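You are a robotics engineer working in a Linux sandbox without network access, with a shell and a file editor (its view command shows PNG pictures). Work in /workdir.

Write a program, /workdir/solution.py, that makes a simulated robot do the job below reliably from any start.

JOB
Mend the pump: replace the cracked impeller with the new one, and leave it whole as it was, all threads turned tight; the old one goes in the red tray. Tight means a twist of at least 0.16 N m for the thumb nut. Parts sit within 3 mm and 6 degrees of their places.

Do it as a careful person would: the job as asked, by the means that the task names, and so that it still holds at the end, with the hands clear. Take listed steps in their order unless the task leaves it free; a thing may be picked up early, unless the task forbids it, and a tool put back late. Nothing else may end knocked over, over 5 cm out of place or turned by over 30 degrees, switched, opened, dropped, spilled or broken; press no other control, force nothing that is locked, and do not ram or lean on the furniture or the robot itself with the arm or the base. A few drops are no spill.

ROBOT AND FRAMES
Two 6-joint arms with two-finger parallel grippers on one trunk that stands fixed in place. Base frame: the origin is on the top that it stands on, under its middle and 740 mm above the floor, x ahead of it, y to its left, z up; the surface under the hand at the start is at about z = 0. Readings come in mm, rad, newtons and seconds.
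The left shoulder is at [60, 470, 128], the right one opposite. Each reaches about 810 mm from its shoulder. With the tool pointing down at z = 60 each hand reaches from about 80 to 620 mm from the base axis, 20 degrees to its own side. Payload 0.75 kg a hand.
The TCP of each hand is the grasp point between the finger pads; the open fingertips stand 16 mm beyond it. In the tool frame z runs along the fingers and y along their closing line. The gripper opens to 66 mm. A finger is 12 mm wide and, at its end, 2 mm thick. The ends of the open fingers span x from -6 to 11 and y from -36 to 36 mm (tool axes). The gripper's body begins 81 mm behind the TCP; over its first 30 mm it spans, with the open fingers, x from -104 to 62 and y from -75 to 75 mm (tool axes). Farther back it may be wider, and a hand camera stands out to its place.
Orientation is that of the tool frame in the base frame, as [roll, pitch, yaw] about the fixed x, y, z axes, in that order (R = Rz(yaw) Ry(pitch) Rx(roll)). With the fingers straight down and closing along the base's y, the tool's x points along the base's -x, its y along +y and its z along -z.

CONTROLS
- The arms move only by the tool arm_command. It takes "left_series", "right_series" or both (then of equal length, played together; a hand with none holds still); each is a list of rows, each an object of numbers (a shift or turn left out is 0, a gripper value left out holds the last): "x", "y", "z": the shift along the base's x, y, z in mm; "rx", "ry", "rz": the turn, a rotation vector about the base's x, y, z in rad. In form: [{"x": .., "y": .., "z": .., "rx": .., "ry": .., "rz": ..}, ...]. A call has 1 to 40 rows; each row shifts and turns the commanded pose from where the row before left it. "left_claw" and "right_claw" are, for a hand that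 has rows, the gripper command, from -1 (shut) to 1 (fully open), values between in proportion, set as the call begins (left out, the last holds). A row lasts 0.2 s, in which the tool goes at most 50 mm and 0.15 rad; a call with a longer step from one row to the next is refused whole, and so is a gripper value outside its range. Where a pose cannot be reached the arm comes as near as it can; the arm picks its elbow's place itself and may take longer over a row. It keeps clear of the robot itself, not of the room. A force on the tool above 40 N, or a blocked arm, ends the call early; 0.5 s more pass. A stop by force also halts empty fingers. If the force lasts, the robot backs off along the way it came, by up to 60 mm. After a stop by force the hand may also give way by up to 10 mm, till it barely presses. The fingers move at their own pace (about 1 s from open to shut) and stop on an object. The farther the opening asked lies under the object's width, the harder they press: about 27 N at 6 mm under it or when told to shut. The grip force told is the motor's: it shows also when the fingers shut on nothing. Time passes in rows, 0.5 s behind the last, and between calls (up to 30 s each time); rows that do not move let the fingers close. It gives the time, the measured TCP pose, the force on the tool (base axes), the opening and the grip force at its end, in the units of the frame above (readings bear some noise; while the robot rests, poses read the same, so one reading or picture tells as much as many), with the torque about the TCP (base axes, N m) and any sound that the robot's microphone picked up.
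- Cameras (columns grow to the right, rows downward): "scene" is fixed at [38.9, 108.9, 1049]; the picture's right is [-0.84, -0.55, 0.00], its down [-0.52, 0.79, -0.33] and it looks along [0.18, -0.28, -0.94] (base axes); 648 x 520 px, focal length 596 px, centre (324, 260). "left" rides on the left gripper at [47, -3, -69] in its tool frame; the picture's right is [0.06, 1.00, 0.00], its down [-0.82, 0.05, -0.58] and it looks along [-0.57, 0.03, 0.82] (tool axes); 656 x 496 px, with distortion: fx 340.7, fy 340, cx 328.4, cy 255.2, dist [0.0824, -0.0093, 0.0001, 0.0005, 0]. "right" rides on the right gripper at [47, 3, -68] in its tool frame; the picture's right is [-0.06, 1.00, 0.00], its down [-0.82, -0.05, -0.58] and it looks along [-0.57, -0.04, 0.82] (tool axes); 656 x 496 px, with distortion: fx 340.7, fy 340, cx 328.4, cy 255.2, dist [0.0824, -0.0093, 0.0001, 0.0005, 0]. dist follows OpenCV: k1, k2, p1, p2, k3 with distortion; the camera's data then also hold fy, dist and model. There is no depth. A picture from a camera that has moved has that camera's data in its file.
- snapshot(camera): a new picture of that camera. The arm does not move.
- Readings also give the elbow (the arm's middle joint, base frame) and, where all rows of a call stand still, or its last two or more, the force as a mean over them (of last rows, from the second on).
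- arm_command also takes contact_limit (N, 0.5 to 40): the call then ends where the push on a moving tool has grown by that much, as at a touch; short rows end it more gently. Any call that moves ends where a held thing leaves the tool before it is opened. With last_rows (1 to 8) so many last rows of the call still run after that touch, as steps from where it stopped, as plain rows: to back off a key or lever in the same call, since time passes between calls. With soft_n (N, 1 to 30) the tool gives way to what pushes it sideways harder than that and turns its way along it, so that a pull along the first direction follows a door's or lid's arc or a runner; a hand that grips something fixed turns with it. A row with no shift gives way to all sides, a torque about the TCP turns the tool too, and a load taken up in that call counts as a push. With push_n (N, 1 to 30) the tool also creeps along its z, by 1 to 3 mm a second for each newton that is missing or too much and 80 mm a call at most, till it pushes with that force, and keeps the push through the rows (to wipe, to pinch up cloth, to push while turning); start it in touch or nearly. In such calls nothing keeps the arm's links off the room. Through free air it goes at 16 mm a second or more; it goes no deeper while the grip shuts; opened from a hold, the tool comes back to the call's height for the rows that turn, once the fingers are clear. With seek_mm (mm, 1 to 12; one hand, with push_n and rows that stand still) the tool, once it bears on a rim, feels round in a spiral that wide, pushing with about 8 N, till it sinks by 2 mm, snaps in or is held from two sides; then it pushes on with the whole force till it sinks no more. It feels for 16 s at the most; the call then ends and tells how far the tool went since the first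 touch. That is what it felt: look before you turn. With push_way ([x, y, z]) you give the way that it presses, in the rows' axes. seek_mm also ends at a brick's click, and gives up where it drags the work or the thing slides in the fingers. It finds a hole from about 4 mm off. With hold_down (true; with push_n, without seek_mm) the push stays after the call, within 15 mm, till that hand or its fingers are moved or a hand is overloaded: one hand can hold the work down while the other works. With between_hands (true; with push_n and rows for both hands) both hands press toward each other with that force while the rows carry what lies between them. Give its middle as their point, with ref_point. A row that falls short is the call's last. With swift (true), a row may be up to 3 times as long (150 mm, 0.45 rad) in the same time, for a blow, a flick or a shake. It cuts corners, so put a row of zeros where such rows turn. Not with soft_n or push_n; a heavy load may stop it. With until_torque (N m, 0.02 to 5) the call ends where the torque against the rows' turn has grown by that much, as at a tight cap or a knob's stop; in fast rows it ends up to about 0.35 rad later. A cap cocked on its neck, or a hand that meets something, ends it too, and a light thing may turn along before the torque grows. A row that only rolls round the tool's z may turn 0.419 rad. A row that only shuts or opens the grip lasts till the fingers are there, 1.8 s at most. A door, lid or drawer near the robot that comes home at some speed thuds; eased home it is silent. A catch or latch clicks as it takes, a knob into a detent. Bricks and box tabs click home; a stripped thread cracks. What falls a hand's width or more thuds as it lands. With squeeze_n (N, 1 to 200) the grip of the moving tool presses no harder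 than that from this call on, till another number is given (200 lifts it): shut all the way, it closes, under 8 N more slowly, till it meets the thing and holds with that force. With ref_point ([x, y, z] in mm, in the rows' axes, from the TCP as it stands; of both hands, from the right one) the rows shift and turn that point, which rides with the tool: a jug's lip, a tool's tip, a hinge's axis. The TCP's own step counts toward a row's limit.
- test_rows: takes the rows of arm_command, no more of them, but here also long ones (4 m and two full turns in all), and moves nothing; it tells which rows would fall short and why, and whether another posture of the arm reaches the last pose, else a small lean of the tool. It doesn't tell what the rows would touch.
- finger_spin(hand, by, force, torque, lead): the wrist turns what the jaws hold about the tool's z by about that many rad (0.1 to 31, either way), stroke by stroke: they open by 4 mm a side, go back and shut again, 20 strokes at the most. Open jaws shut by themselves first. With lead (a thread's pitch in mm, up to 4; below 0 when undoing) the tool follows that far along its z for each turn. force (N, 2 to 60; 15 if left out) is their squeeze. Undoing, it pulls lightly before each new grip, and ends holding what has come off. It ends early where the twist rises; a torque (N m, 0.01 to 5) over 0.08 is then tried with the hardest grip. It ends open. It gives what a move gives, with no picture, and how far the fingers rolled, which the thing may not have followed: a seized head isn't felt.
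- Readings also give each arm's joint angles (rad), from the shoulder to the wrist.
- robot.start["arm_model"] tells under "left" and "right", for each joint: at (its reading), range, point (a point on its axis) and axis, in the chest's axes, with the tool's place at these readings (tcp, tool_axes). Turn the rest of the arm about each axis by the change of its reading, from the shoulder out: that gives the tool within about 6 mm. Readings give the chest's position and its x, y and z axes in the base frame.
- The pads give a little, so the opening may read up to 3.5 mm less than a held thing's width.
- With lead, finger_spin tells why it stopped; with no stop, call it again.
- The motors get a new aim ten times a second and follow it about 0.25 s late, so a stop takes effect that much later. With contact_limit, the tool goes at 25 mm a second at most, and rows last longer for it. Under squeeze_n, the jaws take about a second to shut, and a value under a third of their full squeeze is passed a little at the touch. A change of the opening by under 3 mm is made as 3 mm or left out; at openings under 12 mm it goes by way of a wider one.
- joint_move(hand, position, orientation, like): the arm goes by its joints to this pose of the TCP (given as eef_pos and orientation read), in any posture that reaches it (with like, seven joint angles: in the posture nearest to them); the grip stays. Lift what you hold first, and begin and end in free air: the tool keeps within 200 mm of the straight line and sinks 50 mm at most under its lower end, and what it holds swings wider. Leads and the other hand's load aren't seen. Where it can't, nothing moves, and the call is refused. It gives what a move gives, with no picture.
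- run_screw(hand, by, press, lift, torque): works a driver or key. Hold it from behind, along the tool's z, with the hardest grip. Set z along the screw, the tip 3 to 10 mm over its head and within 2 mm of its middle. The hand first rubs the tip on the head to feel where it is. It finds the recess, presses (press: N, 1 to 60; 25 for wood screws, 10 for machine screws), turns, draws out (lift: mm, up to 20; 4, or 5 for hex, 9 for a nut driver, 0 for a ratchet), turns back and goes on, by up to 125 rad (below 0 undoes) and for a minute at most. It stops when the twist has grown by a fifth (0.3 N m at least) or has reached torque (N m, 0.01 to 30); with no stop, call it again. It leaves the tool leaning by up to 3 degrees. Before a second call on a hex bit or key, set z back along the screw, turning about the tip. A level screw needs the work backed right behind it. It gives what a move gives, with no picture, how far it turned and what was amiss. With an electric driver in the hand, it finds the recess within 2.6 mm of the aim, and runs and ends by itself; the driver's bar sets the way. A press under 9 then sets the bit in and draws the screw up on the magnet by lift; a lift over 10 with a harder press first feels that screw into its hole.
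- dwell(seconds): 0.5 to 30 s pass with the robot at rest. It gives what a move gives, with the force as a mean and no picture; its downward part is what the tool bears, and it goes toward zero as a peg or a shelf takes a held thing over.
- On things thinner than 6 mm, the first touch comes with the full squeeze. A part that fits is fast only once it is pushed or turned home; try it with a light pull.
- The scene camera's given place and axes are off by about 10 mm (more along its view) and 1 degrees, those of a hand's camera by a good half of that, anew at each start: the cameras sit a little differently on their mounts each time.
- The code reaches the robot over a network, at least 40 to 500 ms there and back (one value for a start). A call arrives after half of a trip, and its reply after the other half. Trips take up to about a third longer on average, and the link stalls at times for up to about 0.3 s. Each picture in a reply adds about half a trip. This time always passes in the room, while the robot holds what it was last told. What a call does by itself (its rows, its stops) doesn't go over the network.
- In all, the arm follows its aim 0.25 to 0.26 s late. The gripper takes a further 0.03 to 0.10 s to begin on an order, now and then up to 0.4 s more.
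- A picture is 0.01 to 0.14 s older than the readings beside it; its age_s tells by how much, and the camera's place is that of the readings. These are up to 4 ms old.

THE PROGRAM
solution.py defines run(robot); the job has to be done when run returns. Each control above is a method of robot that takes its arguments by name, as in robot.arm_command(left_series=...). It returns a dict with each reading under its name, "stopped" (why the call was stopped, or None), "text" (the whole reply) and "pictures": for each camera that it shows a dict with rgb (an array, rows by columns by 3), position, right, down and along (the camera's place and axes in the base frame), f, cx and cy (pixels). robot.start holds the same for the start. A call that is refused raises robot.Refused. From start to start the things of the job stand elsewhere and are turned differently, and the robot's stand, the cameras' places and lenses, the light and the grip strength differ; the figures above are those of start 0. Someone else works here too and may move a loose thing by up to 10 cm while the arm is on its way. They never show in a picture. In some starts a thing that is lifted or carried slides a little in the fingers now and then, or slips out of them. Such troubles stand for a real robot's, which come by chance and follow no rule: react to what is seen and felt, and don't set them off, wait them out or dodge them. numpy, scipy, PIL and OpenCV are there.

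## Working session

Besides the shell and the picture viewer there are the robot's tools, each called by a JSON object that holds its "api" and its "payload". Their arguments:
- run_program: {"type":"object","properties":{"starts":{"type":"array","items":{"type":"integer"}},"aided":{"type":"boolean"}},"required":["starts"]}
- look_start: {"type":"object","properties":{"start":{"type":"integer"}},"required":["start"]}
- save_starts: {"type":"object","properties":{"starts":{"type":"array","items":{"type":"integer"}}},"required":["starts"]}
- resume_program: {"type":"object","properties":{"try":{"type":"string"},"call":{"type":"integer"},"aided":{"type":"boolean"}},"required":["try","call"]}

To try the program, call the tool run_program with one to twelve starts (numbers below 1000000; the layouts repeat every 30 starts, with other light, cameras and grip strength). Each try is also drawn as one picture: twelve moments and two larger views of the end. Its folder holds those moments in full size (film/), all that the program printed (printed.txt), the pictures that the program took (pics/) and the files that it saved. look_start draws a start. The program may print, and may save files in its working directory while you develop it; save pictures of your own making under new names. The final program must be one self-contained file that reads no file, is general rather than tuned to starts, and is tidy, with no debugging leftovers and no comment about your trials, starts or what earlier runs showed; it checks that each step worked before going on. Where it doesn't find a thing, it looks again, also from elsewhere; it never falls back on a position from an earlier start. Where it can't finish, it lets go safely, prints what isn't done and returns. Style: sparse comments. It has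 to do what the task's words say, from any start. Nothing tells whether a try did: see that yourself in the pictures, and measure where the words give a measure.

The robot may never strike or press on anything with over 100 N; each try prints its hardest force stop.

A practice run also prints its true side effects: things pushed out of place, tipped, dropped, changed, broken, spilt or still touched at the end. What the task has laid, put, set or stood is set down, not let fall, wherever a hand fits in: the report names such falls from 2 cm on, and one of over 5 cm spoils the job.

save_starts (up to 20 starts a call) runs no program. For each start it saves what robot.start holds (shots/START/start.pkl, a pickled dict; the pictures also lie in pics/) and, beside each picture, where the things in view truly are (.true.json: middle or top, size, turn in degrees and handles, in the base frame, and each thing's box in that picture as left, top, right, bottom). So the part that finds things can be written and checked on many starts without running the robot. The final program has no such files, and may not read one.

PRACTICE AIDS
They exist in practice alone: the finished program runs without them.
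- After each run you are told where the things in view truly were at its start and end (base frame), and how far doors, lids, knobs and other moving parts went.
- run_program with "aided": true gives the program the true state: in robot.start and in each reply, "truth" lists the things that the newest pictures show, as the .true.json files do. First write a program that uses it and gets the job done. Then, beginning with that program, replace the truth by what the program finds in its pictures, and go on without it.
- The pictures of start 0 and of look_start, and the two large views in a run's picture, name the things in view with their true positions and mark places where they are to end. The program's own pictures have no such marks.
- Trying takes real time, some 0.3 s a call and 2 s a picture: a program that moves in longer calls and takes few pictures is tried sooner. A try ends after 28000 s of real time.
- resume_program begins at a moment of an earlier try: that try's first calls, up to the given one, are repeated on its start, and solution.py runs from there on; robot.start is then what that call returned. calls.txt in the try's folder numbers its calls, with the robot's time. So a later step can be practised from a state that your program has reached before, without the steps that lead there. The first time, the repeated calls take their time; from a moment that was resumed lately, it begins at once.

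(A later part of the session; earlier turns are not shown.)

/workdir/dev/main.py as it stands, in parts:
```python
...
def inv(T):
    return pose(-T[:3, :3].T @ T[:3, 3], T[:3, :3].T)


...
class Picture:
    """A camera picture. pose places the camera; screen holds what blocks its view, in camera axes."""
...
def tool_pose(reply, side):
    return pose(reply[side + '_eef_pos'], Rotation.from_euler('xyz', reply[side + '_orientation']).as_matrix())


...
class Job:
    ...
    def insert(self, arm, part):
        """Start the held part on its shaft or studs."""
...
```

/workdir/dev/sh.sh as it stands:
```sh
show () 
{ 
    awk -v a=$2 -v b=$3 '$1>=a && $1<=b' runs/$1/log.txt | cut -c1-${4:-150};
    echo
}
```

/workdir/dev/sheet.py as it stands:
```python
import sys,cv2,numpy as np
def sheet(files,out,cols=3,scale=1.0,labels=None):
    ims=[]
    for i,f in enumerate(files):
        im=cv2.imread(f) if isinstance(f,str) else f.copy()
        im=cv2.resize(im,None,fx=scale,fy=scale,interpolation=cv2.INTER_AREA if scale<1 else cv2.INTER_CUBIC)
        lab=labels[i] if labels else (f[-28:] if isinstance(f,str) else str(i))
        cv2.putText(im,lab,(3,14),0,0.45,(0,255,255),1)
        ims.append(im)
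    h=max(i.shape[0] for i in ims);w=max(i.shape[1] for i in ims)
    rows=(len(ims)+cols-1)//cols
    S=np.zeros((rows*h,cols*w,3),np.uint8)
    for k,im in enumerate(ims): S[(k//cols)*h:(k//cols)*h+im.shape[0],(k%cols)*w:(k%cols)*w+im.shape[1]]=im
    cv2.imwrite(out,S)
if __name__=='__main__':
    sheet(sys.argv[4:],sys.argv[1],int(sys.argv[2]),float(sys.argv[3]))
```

```bash
cd /workdir/dev && cat src/b_vision.py && sed -n 1,185p src/a_geometry.py
```

```text
# ---------------------------------------------------------------- vision

CELL = 4.
GRID = np.stack(np.meshgrid(np.arange(-120, 560, CELL), np.arange(-520, 520, CELL), indexing='ij'), -1)


def far(T):
    return np.linalg.norm(GRID - T[:2, 3], axis=2)


def covers(mask, T):
    return mask[far(T) < CELL].any()


def disc(radius):
    return cv2.getStructuringElement(cv2.MORPH_ELLIPSE, (2 * int(radius / CELL) + 1,) * 2)


def hidden(shape, eye, points, margin):
    out = np.zeros(len(points), bool)
    for solid in shape:
        if solid.hides:
            rate = (points - eye) @ solid.normals.T
            t = (solid.depths - margin - solid.normals @ eye) / np.where(abs(rate) < 1e-9, 1e-9, rate)
            out |= np.where(rate < 0, t, 0).max(1) < np.where(rate >= 0, t, 1).min(1).clip(max=1)
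    return out


class Picture:
    """A camera picture. pose places the camera; screen holds what blocks its view, in camera axes."""

    def __init__(self, data):
        self.rgb = np.ascontiguousarray(data['rgb'][:, :, :3])
        self.size = np.array(self.rgb.shape[1::-1])
        self.focal = np.array([data['f'], data.get('fy', data['f'])])
        self.centre = np.array([data['cx'], data['cy']]) - .5
        self.dist = np.array(data.get('dist', np.zeros(5)), float)
        axes = np.column_stack([data['right'], data['down'], data['along']])
        self.pose = pose(data['position'], Rotation.from_matrix(axes).as_matrix())
        self.tone = np.log(cv2.GaussianBlur(self.rgb.astype(np.float32), (0, 0), .7) + 40)
        self.screen = []
        self.maps = {}

    def project(self, points):
        z = np.maximum(points[..., 2], 1.)
        x, y = points[..., 0] / z, points[..., 1] / z
        k1, k2, p1, p2, k3 = self.dist
        r = np.minimum(x * x + y * y, 2.5)
        g = 1 + r * (k1 + r * (k2 + r * k3))
        return np.stack([x * g + 2 * p1 * x * y + p2 * (r + 2 * x * x),
                         y * g + p1 * (r + 2 * y * y) + 2 * p2 * x * y], -1) * self.focal + self.centre

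    def shows(self, points, uv):
        return (points[..., 2] > 15) & (uv > 3).all(-1) & (uv < self.size - 4).all(-1)

    def sees(self, points):
        """Which of these points (camera axes) are in the picture and not behind the screen."""
        return self.shows(points, self.project(points)) & ~hidden(self.screen, np.zeros(3), points, -.5)

    def block(self, shape, T):
        self.screen += [solid for solid in moved(shape, inv(self.pose) @ T) if solid.corners[:, 2].min() > 15]

    def rays(self, uv):
        flat = (np.asarray(uv, float).reshape(-1, 1, 2) - self.centre) / self.focal
        flat = cv2.undistortPoints(flat, np.eye(3), self.dist).reshape(-1, 2)
        return np.c_[flat, np.ones(len(flat))]

    def ground(self, uv, z):
        rays, eye = self.rays(uv) @ self.pose[:3, :3].T, self.pose[:3, 3]
        return eye + rays * (z - eye[2]) / np.minimum(rays[:, 2:], -.05)

    @staticmethod
    def sample(image, uv, how=cv2.INTER_LINEAR):
        return cv2.remap(image, uv.astype(np.float32), None, how, borderMode=cv2.BORDER_REPLICATE)

    @cached_property
    def slopes(self):
        gx, gy = (cv2.Sobel(self.tone, cv2.CV_32F, *d, scale=.125) for d in ((1, 0), (0, 1)))
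        best = (gx * gx + gy * gy).argmax(2)[..., None]
        return np.take_along_axis(gx, best, 2)[..., 0], np.take_along_axis(gy, best, 2)[..., 0]

    @cached_property
    def colours(self):
        """Masks by colour, with the pale table as white."""
        log = np.log(cv2.GaussianBlur(self.rgb.astype(np.float32), (0, 0), 1) + 6)
        light = log.mean(2)
        paleness = light - 3 * np.maximum(np.ptp(log, axis=2) - .3, 0)
        r, g, b = np.moveaxis(log - np.median(log[paleness >= np.percentile(paleness, 70)], axis=0), 2, 0)
        light, hue = (r + g + b) / 3, np.hypot(r - g, g - b)
        smooth = cv2.blur(np.hypot(*self.slopes), (3, 3)) < .022
        masks = dict(red=(r - g > .4) & (r - g > 2 * (g - b)) & (light > -1.7),
                     brown=(r - g > .15) & (g - b > .15) & (r - g < 2 * (g - b)) & (light < -.25),
                     blue=(b - r > .11) & (g - r > .01) & (b - g > .01) & ((light > -.9) | (b - r > .45)),
                     green=(g - r > .25) & (g - b > .2),
                     black=(light < -.65) & (hue < .3),
                     table=(hue < .13) & (light > -.85) & smooth)
        return {name: mask.astype(np.uint8) for name, mask in masks.items()}

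    def silhouette(self, shape):
        mask = np.zeros(self.rgb.shape[:2], np.uint8)
        for solid in shape:
            points = np.r_[solid.corners, solid.corners[solid.edges[:, :2]].mean(1)]
            cv2.fillConvexPoly(mask, cv2.convexHull(self.project(points).astype(np.int32)), 1)
        return mask

    @property
    def unscreened(self):
        return cv2.erode(1 - self.silhouette(self.screen), np.ones((9, 9), np.uint8))

    def plan(self, colour, z=0.):
        """Seen from above: which cells of the grid are in view, and which of them have this colour."""
        points = apply(inv(self.pose), np.dstack([GRID, np.full(GRID.shape[:2], z)]))
        uv = self.project(points)
        seen = self.shows(points, uv) & (self.sample(self.unscreened, uv, cv2.INTER_NEAREST) > 0)
        seen &= np.hypot(points[..., 0], points[..., 1]) < 1.4 * points[..., 2]
        return seen, seen & (self.sample(self.colours[colour] * np.float32(1), uv) > .6)

    def blobs(self, colour, z, least, most):
        """Places of the patches of one colour whose area, in mm2 across the line of sight, is in range."""
        mask = cv2.morphologyEx(self.colours[colour] & self.unscreened, cv2.MORPH_CLOSE, np.ones((3, 3), np.uint8))
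        thin = int(2.5 * self.focal[0] / self.pose[2, 3])
        mask = cv2.morphologyEx(mask, cv2.MORPH_OPEN, np.ones((2 * thin + 1,) * 2, np.uint8))
        count, _, stats, middles = cv2.connectedComponentsWithStats(mask)
        if count < 2:
            return []
        places = self.ground(middles[1:], z)
        local = apply(inv(self.pose), places)
        areas = stats[1:, cv2.CC_STAT_AREA] * local[:, 2] ** 3 / np.linalg.norm(local, axis=1) / self.focal.prod()
        steep = np.hypot(*(places - self.pose[:3, 3])[:, :2].T) < 1.3 * self.pose[2, 3]
        return list(places[steep & (areas > least) & (areas < most) & (stats[1:, cv2.CC_STAT_AREA] > 12)])

    def share(self, colour, shape, T):
        """How much of a shape's silhouette has this colour."""
        mask = self.silhouette(moved(shape, inv(self.pose) @ T)) & self.unscreened
        return (mask & self.colours[colour]).sum() / max(mask.sum(), 1)

    def brightness(self, points):
        return np.median(self.sample(self.tone, self.project(apply(inv(self.pose), points))[None])[..., 1])

    def clutter(self, points, shape):
        """The shares of these points that are seen against something other than table or shape, and unseen."""
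        known = cv2.dilate(self.silhouette(moved(shape, inv(self.pose))), np.ones((15, 15), np.uint8))
        points = apply(inv(self.pose), points)[None]
        uv = self.project(points)
        seen = self.shows(points, uv) & (self.sample(self.unscreened & ~known, uv, cv2.INTER_NEAREST) > 0)
        return np.mean(seen & (self.sample(self.colours['table'], uv, cv2.INTER_NEAREST) == 0)), np.mean(~seen)

    def outline(self, shape, T, spacing=4.):
        """Visible edge points of a shape at T (camera axes): points, pixels, outward normals, contrast signs."""
        eye, rows = inv(T)[:3, 3], []
        for solid in (solid for solid in shape if len(solid.edges)):
            front = solid.normals @ eye > solid.depths
            a, b = front[solid.edges[:, 2]], front[solid.edges[:, 3]]
            keep = (a != b) | (a & b & (solid.edges[:, 4] > 0))
            edges, rim = solid.edges[keep], (a != b)[keep]
            uv = self.project(apply(T, solid.corners))
            lengths = np.minimum(np.linalg.norm(uv[edges[:, 0]] - uv[edges[:, 1]], axis=1), 800)
            n = np.diff(np.floor(np.r_[0, np.cumsum(lengths)] / spacing + .5)).astype(int)
            e = np.repeat(np.arange(len(edges)), n)
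            t = (np.arange(len(e)) - np.repeat(np.cumsum(n) - n, n) + .5) / n[e]
            A, B = solid.corners[edges[e, 0]], solid.corners[edges[e, 1]]
            rows.append(np.c_[A + (B - A) * t[:, None], B - A,
                              solid.normals[edges[e, 2]] + solid.normals[edges[e, 3]], rim[e] * solid.dark])
        rows = np.concatenate(rows)
        rows = rows[self.sees(apply(T, rows[:, :3]))]
        rows = rows[~hidden(shape, eye, rows[:, :3], .25)]
        uv = self.project(apply(T, rows[:, :3]))
        along = unit(self.project(apply(T, rows[:, :3] + .2 * unit(rows[:, 3:6]))) - uv)
        normals = along[:, ::-1] * [1, -1]
        outward = self.project(apply(T, rows[:, :3] + .2 * rows[:, 6:9])) - uv
        return rows[:, :3], uv, normals * np.where((outward * normals).sum(1) < 0, -1, 1)[:, None], rows[:, 9]

    def edges_across(self, uv, normals, dark, reach):
        """Offsets and weights of the strongest few edges along each normal."""
        d = np.arange(-reach - 1, reach + 1.01, .5)
        line, along = uv[:, None] + d[:, None] * normals[:, None], (normals[:, ::-1] * [-1, 1])[:, None]
        profile = sum(self.sample(self.tone, line + k * along) for k in (-1.3, 0, 1.3)) / 3
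        change = profile[:, 2:] - profile[:, :-2]
        light = change.mean(2)
        strength = np.hypot(light, 1.5 * np.linalg.norm(change - light[..., None], axis=2))
        strength[dark[:, None] * light < 0] = 0
        a, b, c = strength[:, :-2], strength[:, 1:-1], strength[:, 2:]
        peaks = np.where((b > a) & (b >= c) & (b > .012), b, 0)
        offsets = np.where(peaks > 0, d[2:-2] + .25 * (a - c) / np.minimum(a - 2 * b + c, -1e-9), 0)
        best = np.argsort(-peaks, 1)[:, :4]
        peaks = np.take_along_axis(peaks, best, 1)
        weights = peaks ** 2 / (peaks ** 2 + .04 ** 2) * np.sqrt(peaks / np.maximum(peaks[:, :1], 1e-9))
        return np.take_along_axis(offsets, best, 1), weights

    def fit(self, shape, T, spread, pivot, reaches=(10, 6, 4, 3)):
        """Refine T to the edges; spread is how far it may shift and turn in the axes of pivot.

        Returns the share of the outline that found an edge, and the pose.
        """
        start, back, x = inv(self.pose) @ T @ pivot, inv(pivot), np.zeros(6)
        stiffness, probes = 1 / np.array(spread, float) ** 2, np.diag([.05, .05, .05, 1e-3, 1e-3, 1e-3])

        def placed(x):
            return start @ pose(x[:3], turn(x[3:])) @ back

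        for reach in reaches:
            points, uv, normals, dark = self.outline(shape, placed(x))
            if len(points) < 12:
                return 0., T
            offsets, weights = self.edges_across(uv, normals, dark, reach)
            x0 = x
            J = np.column_stack([((self.project(apply(placed(x0 + h), points)) - uv) * normals).sum(1) / h.sum()
                                 for h in probes])
            for width in np.geomspace(.45 * reach, max(.15 * reach, .6), 8):
                misses = offsets - (J @ (x - x0))[:, None]
                votes = weights * np.exp(-.5 * (misses / width) ** 2)
                total = votes.sum(1)
                trust = total / (total + .15) / (6 * width ** 2)
                miss = (votes * misses).sum(1) / (total + 1e-9)
                x = x + np.linalg.solve(J.T @ (J * trust[:, None]) + np.diag(stiffness),
                                        J.T @ (trust * miss) - stiffness * x)
        return float(np.mean(total > .25)), self.pose @ placed(x)

    def edge_maps(self, cell):
        if cell not in self.maps:
            gx, gy = self.slopes
            size = np.hypot(gx, gy) + 1e-6
            strength, (w, h), maps = size ** 2 / (size ** 2 + .025 ** 2), self.size // cell, []
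            for a in np.arange(16) * np.pi / 8:
                match = np.maximum((gx * np.cos(a) + gy * np.sin(a)) / size, 0).astype(np.float32)
                edge = cv2.dilate(strength * cv2.pow(match, 8), np.ones((cell + 1, cell + 1), np.uint8))
                edge = cv2.resize(edge[:h * cell, :w * cell], (w, h), interpolation=cv2.INTER_AREA)
                maps.append(cv2.GaussianBlur(edge, (0, 0), .7))
            maps += [np.maximum(maps[k], maps[k + 8]) for k in range(8)]
            self.maps[cell] = np.array([m - .6 * cv2.blur(m, (9, 9)) for m in maps])
        return self.maps[cell]

    def seek(self, shape, guesses, radius, count, cell=2, level=False):
        """Slide each guess over the picture by up to radius pixels; returns the best few poses.

        level: slide it at its own height rather than across the line of sight.
        """
        n, found = int(radius / cell), []
        maps = np.pad(self.edge_maps(cell), ((0, 0), (n + 1, n + 1), (n + 1, n + 1)))
        for T in guesses:
            points, uv, normals, dark = self.outline(shape, inv(self.pose) @ T, 2.5 * cell)
            if len(points) < 12:
                continue
            way = np.round(np.arctan2(normals[:, 1], normals[:, 0]) * 8 / np.pi).astype(int)
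            way = np.where(dark > 0, way % 16, np.where(dark < 0, (way + 8) % 16, 16 + way % 8))
            score = np.zeros((2 * n + 1, 2 * n + 1), np.float32)
            for k, (u, v) in zip(way, ((uv + .5) / cell).astype(int) + 1):
                score += maps[k, v:v + 2 * n + 1, u:u + 2 * n + 1]
            middle = apply(T, points.mean(0))
            local = apply(inv(self.pose), middle)
            for _ in range(2):
                v, u = np.unravel_index(score.argmax(), score.shape)
                there = self.project(local) + (np.array([u, v]) - n) * cell
                there = self.ground(there, middle[2])[0] if level else apply(self.pose, self.rays(there)[0] * local[2])
                found.append((score[v, u] / (len(way) + 20), pose(there - middle) @ T))
                score[max(v - 3, 0):v + 4, max(u - 3, 0):u + 4] = -1
        return [T for _, T in sorted(found, key=lambda f: -f[0])[:count]]

    def best(self, shape, guesses, spread, pivot, reaches=(10, 6, 4, 3)):
        fits = [self.fit(shape, T, spread, pivot, reaches) for T in guesses]
        return max(fits, key=lambda f: f[0], default=(0., None))

    def tray(self, last=None):
        """Where the red tray is: a red rectangle of its size with no red around. Less will do where it last was."""
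        seen, red = self.plan('red', 10.)
        cells, best = np.moveaxis(np.mgrid[-30:31, -30:31], 0, -1) * CELL, (1.3, None)
        likely = np.zeros(seen.shape) if last is None else np.exp(-.5 * (far(last) / 12) ** 2)

        def mean(image, mask):
            return cv2.filter2D(np.float32(image), -1, np.float32(mask / mask.sum()), borderType=cv2.BORDER_CONSTANT)

        for angle in np.radians(np.arange(0, 180, 10)):
            beyond = (abs(cells @ rz(angle)[:2, :2]) - TRAY / 2).max(2)
            inside, band = beyond < -3, (beyond > 3) & (beyond < 18)
            score = .4 * likely + sum(mean(np.where(good, 1, -2 * seen), mask) / (.85 * mean(seen, mask) + .15)
                                      for good, mask in ((red, inside), (seen & ~red, band)))
            score *= np.minimum(mean(red, inside), mean(seen, band)) > .4 - .3 * likely
            at = np.unravel_index(score.argmax(), score.shape)
            if score[at] > best[0]:
                best = score[at], pose([*GRID[at], 0], rz(angle))
        return best[1]
"""Replace the pump's cracked impeller.

Poses are 4x4 matrices in mm. Things are located by fitting their outlines to the edges in a
picture; every grasp and fit is aimed by the hand camera and checked afterwards.
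"""
import itertools
import re
from contextlib import suppress
from functools import cached_property

import cv2
import numpy as np
from scipy.spatial.transform import Rotation


class Trouble(Exception):
    """A step did not work out."""


# ---------------------------------------------------------------- geometry

UP = np.array([0., 0., 1.])
DOWN = np.diag([-1., 1., -1.])


def turn(vector):
    return Rotation.from_rotvec(vector).as_matrix()


def rz(angle):
    return turn(UP * angle)


def pose(p=(0, 0, 0), R=np.eye(3)):
    T = np.eye(4)
    T[:3, :3], T[:3, 3] = R, p
    return T


def inv(T):
    return pose(-T[:3, :3].T @ T[:3, 3], T[:3, :3].T)


def apply(T, points):
    return np.asarray(points, float) @ T[:3, :3].T + T[:3, 3]


def raised(T, dz):
    return pose(UP * dz) @ T


def gap(A, B):
    return np.r_[A[:3, 3] - B[:3, 3], Rotation.from_matrix(A[:3, :3] @ B[:3, :3].T).as_rotvec()]


def apart(A, B):
    return np.hypot(*(A - B)[:2, 3])


def unit(v):
    return v / np.maximum(np.linalg.norm(v, axis=-1, keepdims=True), 1e-9)


def swing(a, b):
    """The least rotation that takes direction a to direction b."""
    axis = np.cross(a, b)
    return turn(unit(axis) * np.arctan2(np.linalg.norm(axis), np.dot(a, b)))


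def tilt(T):
    return np.arccos(np.clip(T[2, 2], -1, 1))


def yaw(T):
    R = swing(T[:3, 2], UP) @ T[:3, :3]
    return np.arctan2(R[1, 0], R[0, 0])


def upright(T):
    return pose(T[:3, 3], rz(yaw(T)))


def wrap(angle):
    return (angle + np.pi) % (2 * np.pi) - np.pi


# ---------------------------------------------------------------- shapes

def ring(r, x=0., n=32):
    a = np.arange(n) * 2 * np.pi / n
    r *= 1 + (n > 12) * (np.pi / n) ** 2 / 3
    return np.c_[x + r * np.cos(a), r * np.sin(a)]


def rect(x0, x1, y0, y1):
    return np.array([[x0, y0], [x1, y0], [x1, y1], [x0, y1]], float)


def lozenge(big, small, d):
    a = np.arccos((big - small) / d)
    end, side = np.linspace(-a, a, 11), np.linspace(a, np.pi - a, 7)
    half = np.r_[np.c_[d + small * np.cos(end), small * np.sin(end)], big * np.c_[np.cos(side), np.sin(side)]]
    return np.r_[half, -half]


class Solid:
    """A convex prism.

    edges: b, t, s for its bottom, top and side edges where they form the silhouette, in capitals
    for creases too. dark: 1 if it is darker than what lies behind it, -1 if brighter.
    """

    def __init__(self, polygon, z0, z1, edges='bts', dark=0, top=None, hides=True):
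        n = len(polygon)
        i = np.arange(n)
        j = (i + 1) % n
        V = np.r_[np.c_[polygon, np.full(n, z0)], np.c_[polygon if top is None else top, np.full(n, z1)]]
        self.corners, self.dark, self.hides = V, dark, hides
        self.normals = np.r_[unit(np.cross(V[j] - V[i], V[i + n] - V[i])), [-UP, UP]]
        self.depths = (self.normals * V[np.r_[i, 0, n]]).sum(1)
        kinds = dict(b=(i, j, i, i * 0 + n), t=(i + n, j + n, i, i * 0 + n + 1), s=(i, i + n, i, (i - 1) % n))
        self.edges = np.concatenate([np.c_[np.transpose(kinds[k.lower()]), np.full(n, k.isupper())] for k in edges])

    def moved(self, T):
        new = object.__new__(Solid)
        normals = self.normals @ T[:3, :3].T
        vars(new).update(vars(self), corners=apply(T, self.corners), normals=normals,
                         depths=self.depths + normals @ T[:3, 3])
        return new


def moved(shape, T):
    return [solid.moved(T) for solid in shape]


def blank(shape):
    """The same shape without edges: it only hides what is behind it."""
    shape = moved(shape, pose())
    for solid in shape:
        solid.edges = solid.edges[:0]
    return shape


def circle(r, z, dark=0, x=0.):
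    return Solid(ring(r, x), z - .05, z, 'T', dark, hides=False)


def bore(r):
    return circle(r, 0, 1).moved(pose(R=DOWN))


def fingers(opening, length=41.3):
    shape = []
    for side in (-1, 1):
        def section(back):
            y = sorted(side * (opening / 2 + np.array([.1007 * back, 1.62 + .446 * back])))
            return rect(-1.8 - .362 * back, 8.15 + .201 * back, *y)
        shape.append(Solid(section(length), 16 - length, 16, 'ts', 1, top=section(0)))
    return shape


STUD_X, STUD_TOP, SHAFT_TOP = 52., 91.5, 97.
THREAD = 6.2
PITCH = 1.

PUMP = [Solid(rect(-69.7, 69.7, -39.6, 39.6), 3, 6.8, 'bt'),
        Solid(rect(-31.7, 31.7, -25.9, 25.9), 11, 40.2, 'Ts'),
        Solid(rect(-20.8, 20.8, 25.9, 37.2), 11.7, 41.2),
        Solid(rect(-22, 22, -26.4, -25.9), 15.9, 35.3, hides=False),
        Solid(ring(26.8), 50.9, 71.8, 'bs'),
        Solid(ring(7.9, n=24), 20, 50, 's').moved(pose([8, 0, 63.1], turn([-np.pi / 2, 0, 0]))),
        circle(25.9, 72.2, 1), circle(24.5, 72.2, -1), circle(23.6, 72.1, 1),
        Solid(ring(2.65, n=16), 72, 95.8, 'ts'),
        Solid(rect(-59, 59, -8.5, 8.5), 65.5, 71.3)]
for stud in (-STUD_X, STUD_X):
    PUMP += [Solid(ring(5.1, stud, 6), 4, 65.5, 's'), Solid(ring(2.95, stud, 16), 72, 90.6, 'ts')]
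COVER = [Solid(lozenge(28.4, 9.4, STUD_X), 0, 6), Solid(ring(20.9), 6, 36.5, 'Ts'),
         Solid(ring(11.1), 36.5, 52, 's'), Solid(ring(11.6), 52.4, 54.4, 'ts'), circle(8.3, 56.3, 1),
         circle(3.7, 6.05, x=-STUD_X), circle(3.7, 6.05, x=STUD_X)]
NUT = [Solid(ring(7.6), 0, 19.7, 'bs', 1), Solid(ring(13.7), 19.7, 29, dark=1),
       Solid(ring(13.7), 29, 30.4, 'ts', 1, top=ring(13)), bore(3.2)]
CAP = [Solid(ring(7.5), 0, 13.2)]
IMPELLER = [Solid(ring(21), 0, 1.5), Solid(ring(7.15), 12, 30.4, 'Ts'), circle(3.27, 30.6, 1), bore(3.27)]
TRAY = np.array([130., 120.])
TRAY_FLOOR = 4.
```

```bash
cd /workdir/dev && . ./sh.sh; cd /workdir; show 057_start144 0 22 200; grep -h "calibrate" runs/04[6-9]*/log.txt runs/05*/log.txt | awk '{$1="";$2="";print}' | cut -c1-110 | tail -50
```

```text
  0    0   scene
  4    4    calibrate left 1.00 [ 43.3  -4.3 -75. ] [-35.   -0.   86.6] offset [0. 0. 0. 0. 0. 0.]
  4    4   find_pump
  5    8    travel [139.9 142.6 250. ] err [ 1.   1.9  1.9 -0.3 -0.4  0.2] push -2.5
  6    8    calibrate left 0.86 [ 43.4  -4.2 -75. ] [-35.   -0.1  86.6] offset [0. 0. 0. 0. 0. 0.]
  6    8    look l sc 0.82 [167.1  94.8  -0. ] yaw -52.9 tilt 0.0 tcp [138.  142.4 248.7] drain_p[171,94,49]/-54/0
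  7   12    travel [131.2  98.2 180. ] err [-1.9  1.4  3.  -0.2  0.4 -0.3] push 1.5
  8   12    calibrate left 1.00 [ 43.3  -4.1 -74.9] [-35.   -0.1  86.7] offset [ 0.  -0.1 -0.   0.1  0.5  0. ]
  8   12    look l sc 0.73 [166.9  92.2   0.3] yaw -54.1 tilt 0.2 tcp [133.7  94.3 176.5] drain_p[171,94,49]/-54/0
  9   16    travel [195.7 113.9 180. ] err [ 0.4 -1.   1.   0.2 -0.2  0.1] push -1.0
 10   16    calibrate left 0.89 [ 43.3  -4.  -75.1] [-34.9  -0.1  86.7] offset [-0.   0.3 -0.5  0.1  0.4 -1.1]
 10   16    look l sc 0.71 [168.7  85.7   0.2] yaw -54.7 tilt 0.4 tcp [198.2 109.4 178.4] drain_p[171,94,49]/-54/0
 11   16    calibrate right 0.86 [ 56.2   6.8 -65.7] [-34.7  -0.4  95.7] offset [0. 0. 0. 0. 0. 0.]
 12   19   find_pump
 13   24    travel [159.1  36.7 250. ] err [ 1.9 -2.2  6.5  0.8 -0.5 -0.4] push -3.3
 14   24    calibrate right 0.90 [ 53.1   1.6 -57.8] [-34.5  -0.3  93.8] offset [0. 0. 0. 0. 0. 0.]
 14   24    look r sc 0.80 [156.4  92.7  -0.1] yaw -53.5 tilt 0.1 tcp [144.7  28.7 263.9] drain_p[171,94,49]/-54/0
 15   28    travel [187.3  74.1 180. ] err [-3.6  0.2 -0.9 -0.1  0.6  0.3] push -0.8
 16   28    calibrate right 0.94 [ 60.1   1.3 -75.8] [-34.4  -0.1  93.6] offset [ 0.  -2.2 -0.4  3.   2.4 -0.7]
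 16   28    look r sc 0.77 [153.7  91.6  15.1] yaw -55.2 tilt 0.7 tcp [192.   78.8 178.1] drain_p[171,94,49]/-54/0
 17   32    travel [118.5  84.3 180. ] err [ 1.7  0.3  4.   0.3 -0.1 -0.2] push 0.8
 18   32    calibrate right 0.95 [ 60.3   1.2 -75.8] [-34.4  -0.1  93.6] offset [ 0.  -0.5 -2.8  2.9  3.4 -2.2]
 18   32    look r sc 0.67 [157.6  97.9   7.4] yaw -53.7 tilt 0.5 tcp [118.   92.7 168.6] drain_p[171,94,49]/-54/0
 18   32    tray [ 224. -224.] red_tra[225,-221,7]/-81/0
 18   32    match new impeller [183.9 275.3   4. ] yaw 0 tilt 0 sc 1.00 share 0.95 new_imp[179,280,20]/161/0
 18   32 == take off thumb nut
 19   36   unscrew
 19   36   approach
 20   42    travel [137.7 128.5 163. ] err [ 1.   1.6 -1.   0.5  0.1  0.2] push -0.4
 21   42    look l sc 0.83 [168.2  85.2   0.1] yaw -54.6 tilt 0.0 tcp [136.8 127.1 164.1] drain_p[171,94,49]/-54/0
 21   42    measure thumb nut sc 0.83 -0.84 believed 0.00 thumb_n[136,133,93]/-54/0 thumb_n[197,49,93]/-54/0
 22   44    move [138.2 127.7 135.1] err [-0.2 -1.5  1.9 -0.3  0.1  0.2] push 1.3

  calibrate left 1.00 [ 48. -4.6 -75.1] [-35.1 0.3 86.1] offset [-0. 0.8 -1.1 1.4 2.3 1.6]
  calibrate left 1.00 [ 48.3 -4.6 -75.4] [-35.1 0.3 86.2] offset [-0. 0.9 -1.3 1.4 2.4 1.4]
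  calibrate left 0.99 [ 48.8 -4.7 -75.8] [-35.2 0.3 86.2] offset [ 0. 1. -1.6 1.4 2.5 1.4]
  calibrate left 1.00 [ 50.2 -4.9 -76.2] [-35.3 0.4 86.2] offset [ 0. 1. -1.6 1.4 2.5 1.4]
  calibrate left 1.00 [ 48.1 -4.5 -75.4] [-35.1 0.3 86.2] offset [ 0. 0.4 -0.5 1.2 2. 1.7]
  calibrate left 1.00 [ 48. -4.6 -75.3] [-35.1 0.3 86.2] offset [ 0. 0.1 -0.1 1.3 1.9 1.7]
  calibrate left 1.00 [ 48. -4.7 -75.2] [-35.1 0.3 86.1] offset [-0. 0.3 -0.4 1.3 2.1 1.6]
  calibrate left 1.00 [ 48.3 -4.7 -75.8] [-35.1 0.3 86.1] offset [-0. 0.4 -0.7 1.3 2.2 1.5]
  calibrate left 1.00 [ 48.2 -4.7 -75.4] [-35.1 0.3 86.1] offset [-0. 0.6 -0.9 1.4 2.3 1.4]
  calibrate left 1.00 [ 48.1 -4.5 -75.4] [-35.1 0.3 86.2] offset [ 0. 0.4 -0.5 1.2 2. 1.7]
  calibrate left 1.00 [ 48.1 -4.6 -75.3] [-35.1 0.3 86.2] offset [ 0. 0.2 -0.2 1.3 2. 1.9]
  calibrate left 1.00 [ 48.1 -4.6 -75.4] [-35.1 0.3 86.2] offset [-0. 0.1 -0.2 1.3 2. 1.8]
  calibrate right 1.00 [ 51.7 6.1 -74.6] [-35.5 -0.1 94.1] offset [ 0. 0.7 -1.5 1.1 1.3 0.7]
  calibrate left 1.00 [ 48.1 -4.7 -75.3] [-35.1 0.3 86.1] offset [-0. 0. -0. 1.4 2. 1.8]
  calibrate left 1.00 [ 48.2 -4.6 -75.1] [-35.1 0.3 86.2] offset [-0. 0.2 -0.3 1.4 2.1 1.7]
  calibrate left 1.00 [ 48.6 -4.7 -75.3] [-35.2 0.3 86.1] offset [ 0. 0.3 -0.6 1.4 2.2 1.7]
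  calibrate left 1.00 [ 48.1 -4.5 -75.3] [-35.1 0.3 86.2] offset [ 0. 0.4 -0.5 1.2 2. 1.7]
  calibrate left 1.00 [ 47.9 -4.6 -74.9] [-35.1 0.3 86.2] offset [ 0. 0.1 -0.2 1.3 1.9 1.8]
  calibrate left 1.00 [ 48.2 -4.7 -75.7] [-35.1 0.3 86.1] offset [-0. 0.3 -0.5 1.3 2.1 1.7]
  calibrate left 0.98 [ 48. -4.7 -75.1] [-35.1 0.4 86.2] offset [-0. 0.4 -0.6 1.3 2.2 1.6]
  calibrate left 1.00 [ 48.4 -4.7 -75.6] [-35.1 0.3 86.1] offset [ 0. 0.5 -0.8 1.4 2.3 1.7]
  calibrate right 0.89 [ 52. 6. -75.1] [-35.5 -0. 94.1] offset [ 0. 0.7 -1.5 1.2 1.3 0.5]
  calibrate right 0.87 [ 52. 6.1 -75. ] [-35.5 -0.1 94.2] offset [ 0. 1.2 -2.4 1.1 1.8 0.1]
  calibrate right 0.88 [ 52. 6.3 -75. ] [-35.5 -0.2 94.2] offset [ 0. 1.5 -2.9 1.1 2.1 -0.1]
  calibrate right 0.86 [ 51.9 6.4 -75. ] [-35.4 -0.2 94.3] offset [ 0. 1.7 -3.3 1.1 2.3 -0.2]
  calibrate right 0.87 [ 52.1 6.5 -75.1] [-35.5 -0.2 94.3] offset [ 0. 2.1 -4.1 1.1 2.6 -0.3]
  calibrate left 1.00 [ 48.1 -4.5 -75.4] [-35.1 0.3 86.2] offset [ 0. 0.4 -0.5 1.2 2. 1.7]
  calibrate left 1.00 [ 48.2 -4.6 -75.8] [-35.1 0.3 86.2] offset [ 0. 0.1 -0.2 1.3 2. 1.7]
  calibrate left 1.00 [ 48. -4.6 -75.1] [-35.1 0.3 86.2] offset [-0. 0.3 -0.4 1.3 2. 1.6]
  calibrate left 1.00 [ 48.1 -4.6 -75.3] [-35.1 0.3 86.2] offset [ 0. 0.4 -0.6 1.4 2.1 1.7]
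  calibrate right 0.96 [ 53.6 3.6 -68.3] [-35.2 -0.4 94.2] offset [ 0. 0.8 -1.2 -0.6 2.2 4.2]
  calibrate left 0.91 [ 43.3 -1.2 -75.2] [-35.2 0.4 85.9] offset [ 0. 0.7 -1.3 -0. -0.6 -0.9]
  calibrate right 0.94 [ 53.6 3.7 -68.2] [-35.2 -0.4 94.3] offset [ 0. 1. -1.7 -0.5 2.5 4.1]
  calibrate right 0.94 [ 53.6 3.8 -68.2] [-35.2 -0.5 94.3] offset [ 0. 1. -1.7 -0.5 2.5 4.1]
  calibrate right 0.94 [ 53.6 3.8 -68.2] [-35.2 -0.5 94.3] offset [ 0. 1. -1.7 -0.5 2.5 4.1]
  calibrate right 0.95 [ 53.6 3.6 -68.2] [-35.2 -0.4 94.2] offset [ 0. 0.8 -1.2 -0.6 2.2 4.2]
  calibrate left 0.92 [ 43.3 -1.1 -75.2] [-35.2 0.4 85.9] offset [ 0. 0.7 -1.3 -0. -0.6 -0.9]
  calibrate left 1.00 [ 43.3 -4.3 -75. ] [-35. -0. 86.6] offset [0. 0. 0. 0. 0. 0.]
  calibrate left 0.86 [ 43.4 -4.2 -75. ] [-35. -0.1 86.6] offset [0. 0. 0. 0. 0. 0.]
  calibrate left 1.00 [ 43.3 -4.1 -74.9] [-35. -0.1 86.7] offset [ 0. -0.1 -0. 0.1 0.5 0. ]
  calibrate left 0.89 [ 43.3 -4. -75.1] [-34.9 -0.1 86.7] offset [-0. 0.3 -0.5 0.1 0.4 -1.1]
  calibrate right 0.86 [ 56.2 6.8 -65.7] [-34.7 -0.4 95.7] offset [0. 0. 0. 0. 0. 0.]
  calibrate right 0.90 [ 53.1 1.6 -57.8] [-34.5 -0.3 93.8] offset [0. 0. 0. 0. 0. 0.]
  calibrate right 0.94 [ 60.1 1.3 -75.8] [-34.4 -0.1 93.6] offset [ 0. -2.2 -0.4 3. 2.4 -0.7]
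  calibrate right 0.95 [ 60.3 1.2 -75.8] [-34.4 -0.1 93.6] offset [ 0. -0.5 -2.8 2.9 3.4 -2.2]
  calibrate right 0.90 [ 60. 1. -75.6] [-34.3 0.1 93.7] offset [-0.1 1.8 -5.3 3.1 3.4 -0.6]
  calibrate right 0.90 [ 60. 1.1 -75.6] [-34.3 0.1 93.7] offset [-0.1 1.8 -5.3 3.1 3.4 -0.6]
  calibrate right 0.91 [ 60. 1.1 -75.6] [-34.3 0.1 93.7] offset [-0.1 1.8 -5.3 3.1 3.4 -0.6]
  calibrate right 0.94 [ 60.2 1.1 -75.8] [-34.3 0.1 93.8] offset [-0.1 1.8 -5.3 3.1 3.4 -0.6]
  calibrate right 0.89 [ 60.3 1.1 -75.7] [-34.3 0.1 93.7] offset [-0.1 1.8 -5.3 3.1 3.4 -0.6]
```

```bash
cd /workdir/dev && cat harness.py; cat lv.py; cat sh.sh
```

```text
import pickle,time,traceback,copy,sys,shutil
import numpy as np
import main
from main import *
np.set_printoptions(precision=1,suppress=True,linewidth=220)
def state(o): return {k:v for k,v in vars(o).items() if k!='robot'}
Arm.__getstate__=state; Job.__getstate__=state
class Rec:
    def __init__(s,robot):
        s.r=robot; s.start=robot.start; s.Refused=robot.Refused; s.n=0; s.truth=robot.start.get('truth'); s.t=robot.start['time_s']; s.job=None; s.log=[]
    def __getattr__(s,k):
        f=getattr(s.r,k)
        def g(**kw):
            try: r=f(**kw)
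            except s.r.Refused as e: s.n+=1; P('REFUSED',k,e); raise
            s.n+=1; s.t=r.get('time_s',s.t)
            if k=='snapshot':
                s.truth=r.get('truth'); j=s.job; fr=j.free; j.free=None
                s.log.append(dict(n=s.n,cam=kw['camera'],job=pickle.dumps(j),truth=s.truth,fits=[],data={a:b for a,b in r['pictures'][kw['camera']].items() if a!='rgb'},stack=[x.name for x in traceback.extract_stack() if 'main' in x.filename])); j.free=fr
            odd=[l[:200] for l in r['text'].split('\n') if l.strip() and not l.startswith(('left_','right_','chest','time_s','stops so far','left joints allow','right joints allow'))]
            odd=[l for l in odd if k!='snapshot' or 'heard' in l]
            if odd: P('!!',k,odd)
            return r
        return g
R=None
def P(*a):
    with open('log.txt','a') as f: print('%3d %4.0f'%(R.n,R.t),*a,file=f)
def both(*a): P('##',*a); print(R.n,*a,flush=True)
main.print=both
def tr(*names): return ' '.join('%s%s/%d/%d'%(t['name'][:7].replace(' ','_'),[int(v) for v in t['centre']],t['yaw'],t['tilt']) for t in (R.truth or []) if 'tilt' in t and any(n in t['name'] for n in names)).replace(', ',',')
def key(part): return {'thumb nut':'nut','cover':'cover','shaft cap':'cap','cracked impeller':'cracked','new impeller':'new'}[part.name]
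def hook(cls,name,after=None,before=None):
    f=getattr(cls,name)
    def g(self,*a,**k):
        if before: before(self,*a,**k)
        r=f(self,*a,**k)
        if after: after(self,r,*a,**k)
        return r
    setattr(cls,name,g)
LAST=[0.]
def on_best(self,r,shape,*a,**k):
    LAST[0]=r[0]
    if R.log and r[1] is not None: R.log[-1]['fits'].append((r[0],self.outline(shape,inv(self.pose)@r[1])[1].astype(np.float32)))
def on_match(self,r,picture,part,*a,**k):
    if r:
        sc=picture.fit(part.shape,r[0],[.01]*6,pose(),(3,))[0]; on_best(picture,(sc,r[0]),part.shape)
        P('   match',part.name,r[0][:3,3],'yaw %.0f tilt %.0f sc %.2f share %.2f'%(np.degrees(yaw(r[0])),np.degrees(tilt(r[0])),sc,picture.share(part.colour,part.shape,r[0])),tr(key(part)))
    else: P('   match',part.name,'NONE',tr(key(part)))
def hold(a): return 'hold %s tilt %.1f'%(a.hold[:3,3],np.degrees(np.arctan2(a.hold[0,2],-a.hold[2,2])))
MOVES=[]
def install():
    def pre_send(s,aims,**k): s._pre=(s.q.copy(),s.aim.copy(),s.lag.copy())
    def post_send(s,r,aims,**k): MOVES.append(dict(n=R.n,side=s.side,q0=s._pre[0],aim0=s._pre[1],lag=s._pre[2],aims=np.array(aims),q=s.q.copy(),push=s.push,part=s.part and s.part.name,opts=k,stack=[x.name for x in traceback.extract_stack() if 'main' in x.filename]))
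    hook(Arm,'send',post_send,pre_send)
    hook(Picture,'best',on_best)
    hook(Job,'match',on_match)
    hook(Job,'look',lambda s,r,arm,*a,**k:P('   look',arm.side[0],'sc %.2f'%LAST[0],s.pump[:3,3],'yaw %.1f tilt %.1f'%tuple(np.degrees([yaw(s.pump),tilt(s.pump)])),'tcp',arm.at()[:3,3],tr('drain')))
    hook(Job,'measure',lambda s,r,pic,part,*a:P('   measure',part.name,'sc %.2f'%LAST[0],r if r is None else round(r,2),'believed %.2f'%part.rise,tr(key(part))))
    hook(Job,'check_hold',lambda s,r,arm,*a:P('   check_hold sc %.2f'%LAST[0],hold(arm),'op',arm.opening,tr(key(arm.part))))
    hook(Arm,'calibrate',lambda s,r,*a:P('   calibrate',s.side,'%.2f'%r,s.camera[:3,3],np.degrees(Rotation.from_matrix(s.camera[:3,:3]).as_euler('xyz')),'offset',np.degrees(s.offset)))
    N=[0]
    def pre_settle(s,T,point=PAD,**k): N[0]=R.n,s.error(T,point)
    hook(Arm,'settle',lambda s,r,T,point=PAD,**k:R.n>N[0][0] and P('   settle %d'%(R.n-N[0][0]),N[0][1]*[1,1,1,57,57,57],'->',s.error(T,point)*[1,1,1,57,57,57]),pre_settle)
    for name in('dip',):
        hook(Arm,name,lambda s,r,dz,name=name,**k:P('   %s %.1f z %.1f push %.1f op %.1f'%(name,dz,s.at()[2,3],s.push,s.opening)))
    for name in('move','travel'):
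        hook(Arm,name,lambda s,r,T,*a,name=name,**k:P('   %s'%name,T[:3,3],'err',s.error(T)*[1,1,1,57,57,57],'push %.1f'%s.push))
    hook(Arm,'roll_to',lambda s,r,a,**k:P('   roll %.2f at %.2f twist %.2f push %.1f op %.1f'%(a,s.q[ROLL],s.twist,s.push,s.opening)))
    for name in('find_pump','approach','grip','lift','release','set_down','find_tray','insert','search','unscrew','screw','bear_down','scene','carry','back_off','push_home','tighten','recover','check_seat','hold_down','pull_cap','stand_up','shift'):
        if hasattr(Job,name): hook(Job,name,before=lambda s,*a,name=name,**k:P(' ',name))
    hook(Job,'held_rise',lambda s,r,arm:sys._getframe(2).f_code.co_name=='push_home' and P('   held_rise %.1f'%r))
    hook(Picture,'tray',lambda s,r,*a:P('   tray',r if r is None else r[:2,3],tr('red tray')))
    hook(Job,'roomy_roll',lambda s,r,*a:P('   roomy',r))
    hook(Job,'free_spot',lambda s,r,*a:P('  spot',r[:2,3]))
    def checkpoint(s,action,part):
        P('== %s %s'%(action,part.name)); pickle.dump(s,open('state%d.pkl'%R.n,'wb')); pickle.dump(R.log,open('looks.pkl','wb'))
        if R.left is not None:
            R.left-=1
            if R.left<0: raise KeyboardInterrupt
    hook(Job,'perform',before=checkpoint)
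def upgrade(job):
    vars(job).setdefault('missing',None); vars(job).setdefault('stuck',None)
    fresh=object.__new__(Job); real=main.Arm; main.Arm=lambda r,side,*a:job.arms[side=='right']; Job.__init__(fresh,None); main.Arm=real; job.feet=fresh.feet
    for p,f in zip(job.parts,fresh.parts):
        for k,v in vars(f).items():
            if k not in ('fitted','rise','T','floor','stances') or k not in vars(p): setattr(p,k,v)
def run(robot,resume=None,n=0,steps=None,script=None):
    global R
    first=R is None
    R=Rec(robot); R.left=steps; MOVES.clear()
    if first: install()
    shutil.copy('/workdir/dev/main.py','main_used.py')
    if resume:
        import glob
        job=pickle.load(open(glob.glob('/workdir/runs/%s/state%d.pkl'%(resume,n))[0],'rb')); R.n=n
        job.robot=R; job.todo=[t for t in job.todo if t[0]!='tighten']
        for a in job.arms: a.robot=R; vars(a).setdefault('adrift',False); vars(a).setdefault('sounds',[]); vars(a).setdefault('grasp',a.hold)
        Job.survey=lambda s:None
        upgrade(job); job.sounds=job.arms[1].sounds=job.arms[0].sounds
    else: job=Job(R)
    R.job=job; t=time.time()
    try:
        if script: exec(open('/workdir/dev/'+script).read(),dict(globals(),job=job,R=R))
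        else: type(main.run)(main.run.__code__,dict(vars(main),Job=lambda robot:job))(R)
    except KeyboardInterrupt: pass
    except Exception: both(traceback.format_exc()[-700:])
    finally:
        pickle.dump(MOVES,open('moves.pkl','wb')); pickle.dump(R.log,open('looks.pkl','wb')); pickle.dump(job,open('state%d.pkl'%R.n,'wb'))
        both('end; real %.0f s, pictures %d'%(time.time()-t,len(R.log)),'todo',len(job.todo))
import sys,pickle,glob;sys.path.insert(0,'/workdir/dev')
from harness import *
from sheet import sheet
def folder(run):
    a=str(run).split('.'); return glob.glob('/workdir/runs/%03d_start%s'%(int(a[0]),a[1] if len(a)>1 else '*'))[0]
import functools,os
@functools.cache
def looks(run):
    L=pickle.load(open(folder(run)+'/looks.pkl','rb')); F=sorted(glob.glob(folder(run)+'/pics/*.png'),key=lambda f:int(os.path.basename(f).split('_')[0]))[-len(L):]
    for l,f in zip(L,F): l['file']=f; assert l['cam'] in f
    return {l['n']:l for l in L}
def rgb(run,l): return cv2.imread(l['file'])[:,:,::-1]
def restore(run,n):
    l=looks(run)[n]; job=pickle.loads(l['job']); pic=Picture(dict(l['data'],rgb=rgb(run,l))); arm=None
    upgrade(job)
    for a in job.arms: vars(a).setdefault('grasp',a.hold)
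    if l['cam']!='scene':
        arm=job.arms[l['cam']=='right']; pic.joints=arm.q; arm.place(pic)
    return job,arm,pic,l
if __name__=='__main__':
    run=sys.argv[1]; L=looks(run)
    if len(sys.argv)==2: print([(n,l['stack'][-3]) for n,l in L.items()]); sys.exit()
    cols,scale=int(sys.argv[2]),float(sys.argv[3]); ns=[]
    for a in sys.argv[4:]:
        if '-' in a: lo,hi=map(int,a.split('-')); ns+=[n for n in L if lo<=n<=hi]
        else: ns.append(int(a))
    ims=[]
    for n in ns:
        im=cv2.resize(np.ascontiguousarray(rgb(run,L[n])[:,:,::-1]),None,fx=scale,fy=scale,interpolation=cv2.INTER_AREA if scale<1 else cv2.INTER_CUBIC)
        for (sc,uv),c in zip(L[n]['fits'],[(0,255,0),(255,0,255),(0,255,255),(0,0,255),(255,255,0)]*9):
            for p in ((uv+.5)*scale-.5).round().astype(int): im[min(p[1],im.shape[0]-1),min(p[0],im.shape[1]-1)]=c
        ims.append(im)
    sheet(ims,'/workdir/dev/a.png',cols,1,['%d %s'%(n,' '.join('%.2f'%f[0] for f in L[n]['fits'])) for n in ns])
show () 
{ 
    awk -v a=$2 -v b=$3 '$1>=a && $1<=b' runs/$1/log.txt | cut -c1-${4:-150};
    echo
}
```

```bash
cd /workdir/dev && python lv.py 57.144 2 1 11 14 16 18
```

```text
(no output)
```

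View /workdir/dev/a.png

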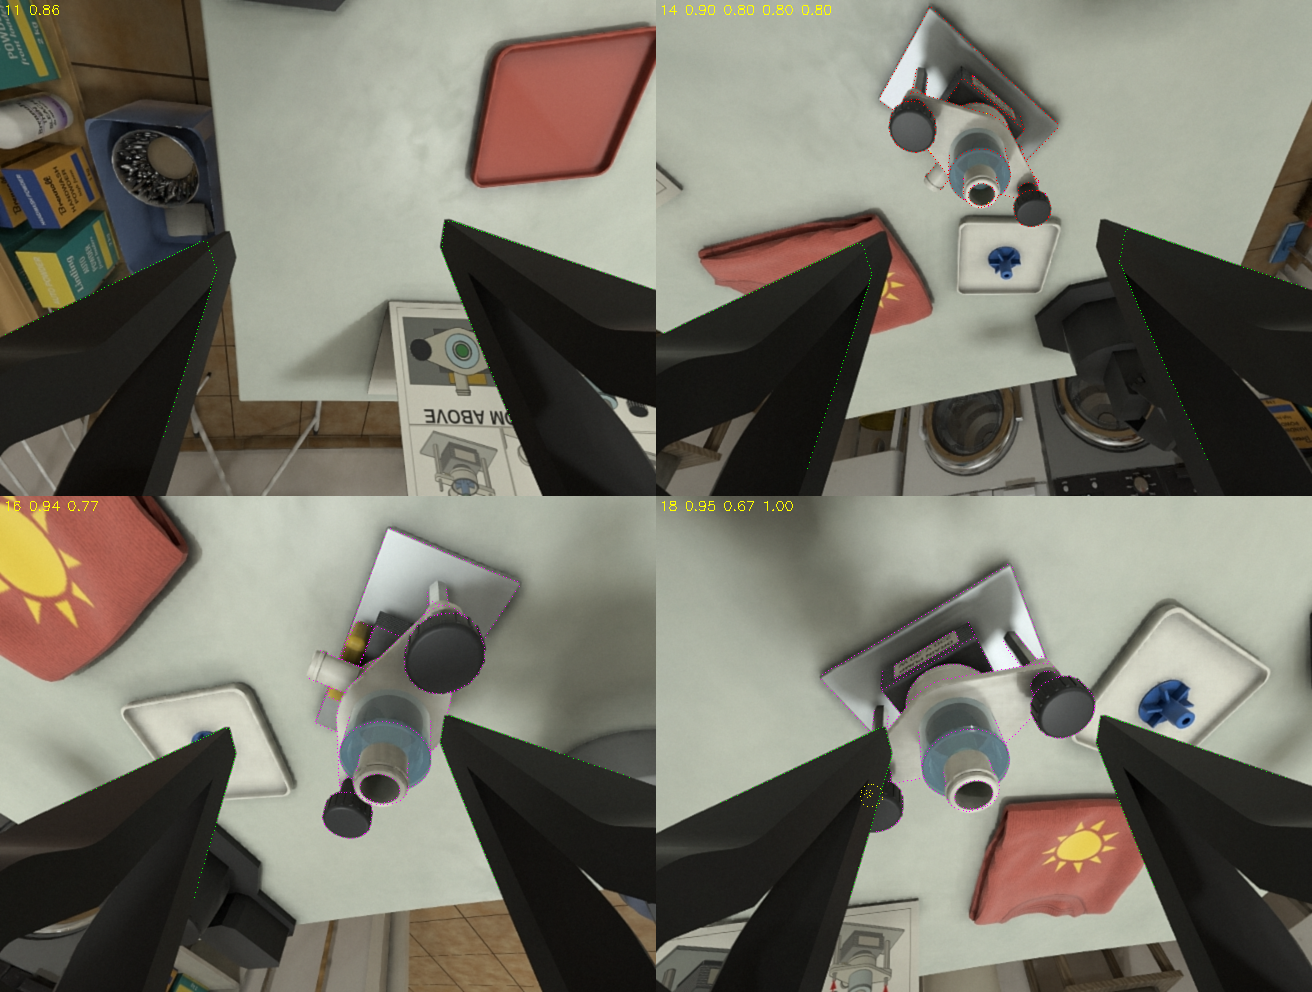

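```bash
cd /workdir && ls shots | wc -l; ls runs | wc -l; ls runs/056_start144 runs/056_start144/pics | head -30; cat runs/056_start144/pics/$(ls runs/056_start144/pics | grep json | head -2 | tail -1); nproc
cd dev && cat > /tmp/t.py <<'E'
import sys,pickle,glob;sys.path.insert(0,'/workdir/dev')
from main import *
np.set_printoptions(precision=1,suppress=True,linewidth=200)
for f in sorted(glob.glob('/workdir/shots/*/start.pkl'))[:12]:
    s=pickle.load(open(f,'rb'))
    print(f[14:20],[ (inv(tool_pose(s,k))@Picture(s['pictures'][k]).pose)[:3,3] for k in('left','right')],[np.degrees(Rotation.from_matrix((inv(tool_pose(s,k))@Picture(s['pictures'][k]).pose)[:3,:3]).as_euler('xyz')) for k in('left','right')],s['pictures']['left']['f'])
E
python /tmp/t.py
```

```text
40
125
runs/056_start144:
calls.txt
film
film.png
pics
printed.txt
solution.py

runs/056_start144/pics:
000_left.json
000_left.png
000_right.json
000_right.png
000_scene.json
000_scene.png
003_scene.json
003_scene.png
004_left.json
004_left.png
006_left.json
006_left.png
009_left.json
009_left.png
011_left.json
011_left.png
012_right.json
012_right.png
017_right.json
017_right.png
019_right.json
{"position": [243.8, -25.6, 296.8], "right": [0.06, 0.9981, -0.0111], "down": [0.8202, -0.0429, 0.5705], "along": [0.5689, -0.0433, -0.8213], "f": 340.7, "cx": 328.4, "cy": 255.2, "fy": 340.0, "dist": [0.0824, -0.0093, 0.0001, 0.0005, 0], "model": "radial", "age_s": 0.05}2
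/0/sta [array([ 46.8,  -3.1, -67.7]), array([ 46.9,   4. , -67.4])] [array([-35.2,  -0. ,  86.6]), array([-35.2,  -0.1,  93.5])] 340.7
/1/sta [array([ 47.1,  -2.6, -68. ]), array([ 47.8,   2. , -67.5])] [array([-35.1,   0. ,  86.5]), array([-35. ,  -0. ,  93.5])] 340.7
/10/st [array([ 46.5,  -2.5, -68. ]), array([ 48.2,   3.4, -67.2])] [array([-35. ,   0.1,  86.6]), array([-35. ,   0.1,  93.4])] 340.7
/11/st [array([ 46.8,  -2.6, -68.2]), array([ 47.7,   2.3, -67.7])] [array([-35.1,   0. ,  86.6]), array([-35.1,   0.1,  93.5])] 340.7
/12/st [array([ 46.6,  -3.1, -68. ]), array([ 47.1,   3.3, -68. ])] [array([-35. ,   0. ,  86.5]), array([-35.1,  -0. ,  93.4])] 340.7
/13/st [array([ 47.7,  -3.3, -67.9]), array([ 45.9,   2.8, -67.5])] [array([-35.1,  -0. ,  86.5]), array([-35. ,  -0. ,  93.4])] 340.7
/14/st [array([ 47.1,  -2.2, -68.3]), array([ 47.6,   2. , -67.8])] [array([-35.1,  -0.1,  86.7]), array([-35.2,  -0.1,  93.4])] 340.7
/15/st [array([ 47. ,  -2.1, -68.2]), array([ 47.5,   2. , -67.7])] [array([-35.1,   0. ,  86.6]), array([-35.1,  -0.1,  93.5])] 340.7
/16/st [array([ 47.1,  -3. , -68.1]), array([ 46.6,   3.6, -67.6])] [array([-35.1,  -0.1,  86.5]), array([-35.1,   0.1,  93.4])] 340.7
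/17/st [array([ 47.1,  -2.5, -67.8]), array([ 47. ,   1.8, -67.4])] [array([-35.1,   0.1,  86.6]), array([-35.1,   0.1,  93.5])] 340.7
/18/st [array([ 46.8,  -3.4, -67.8]), array([ 46.4,   3.9, -67.5])] [array([-35. ,   0.1,  86.5]), array([-35. ,   0.1,  93.4])] 340.7
/19/st [array([ 47.4,  -3.2, -67.9]), array([ 46. ,   2.7, -67.3])] [array([-35.2,   0. ,  86.5]), array([-35.2,   0.1,  93.4])] 340.7
```

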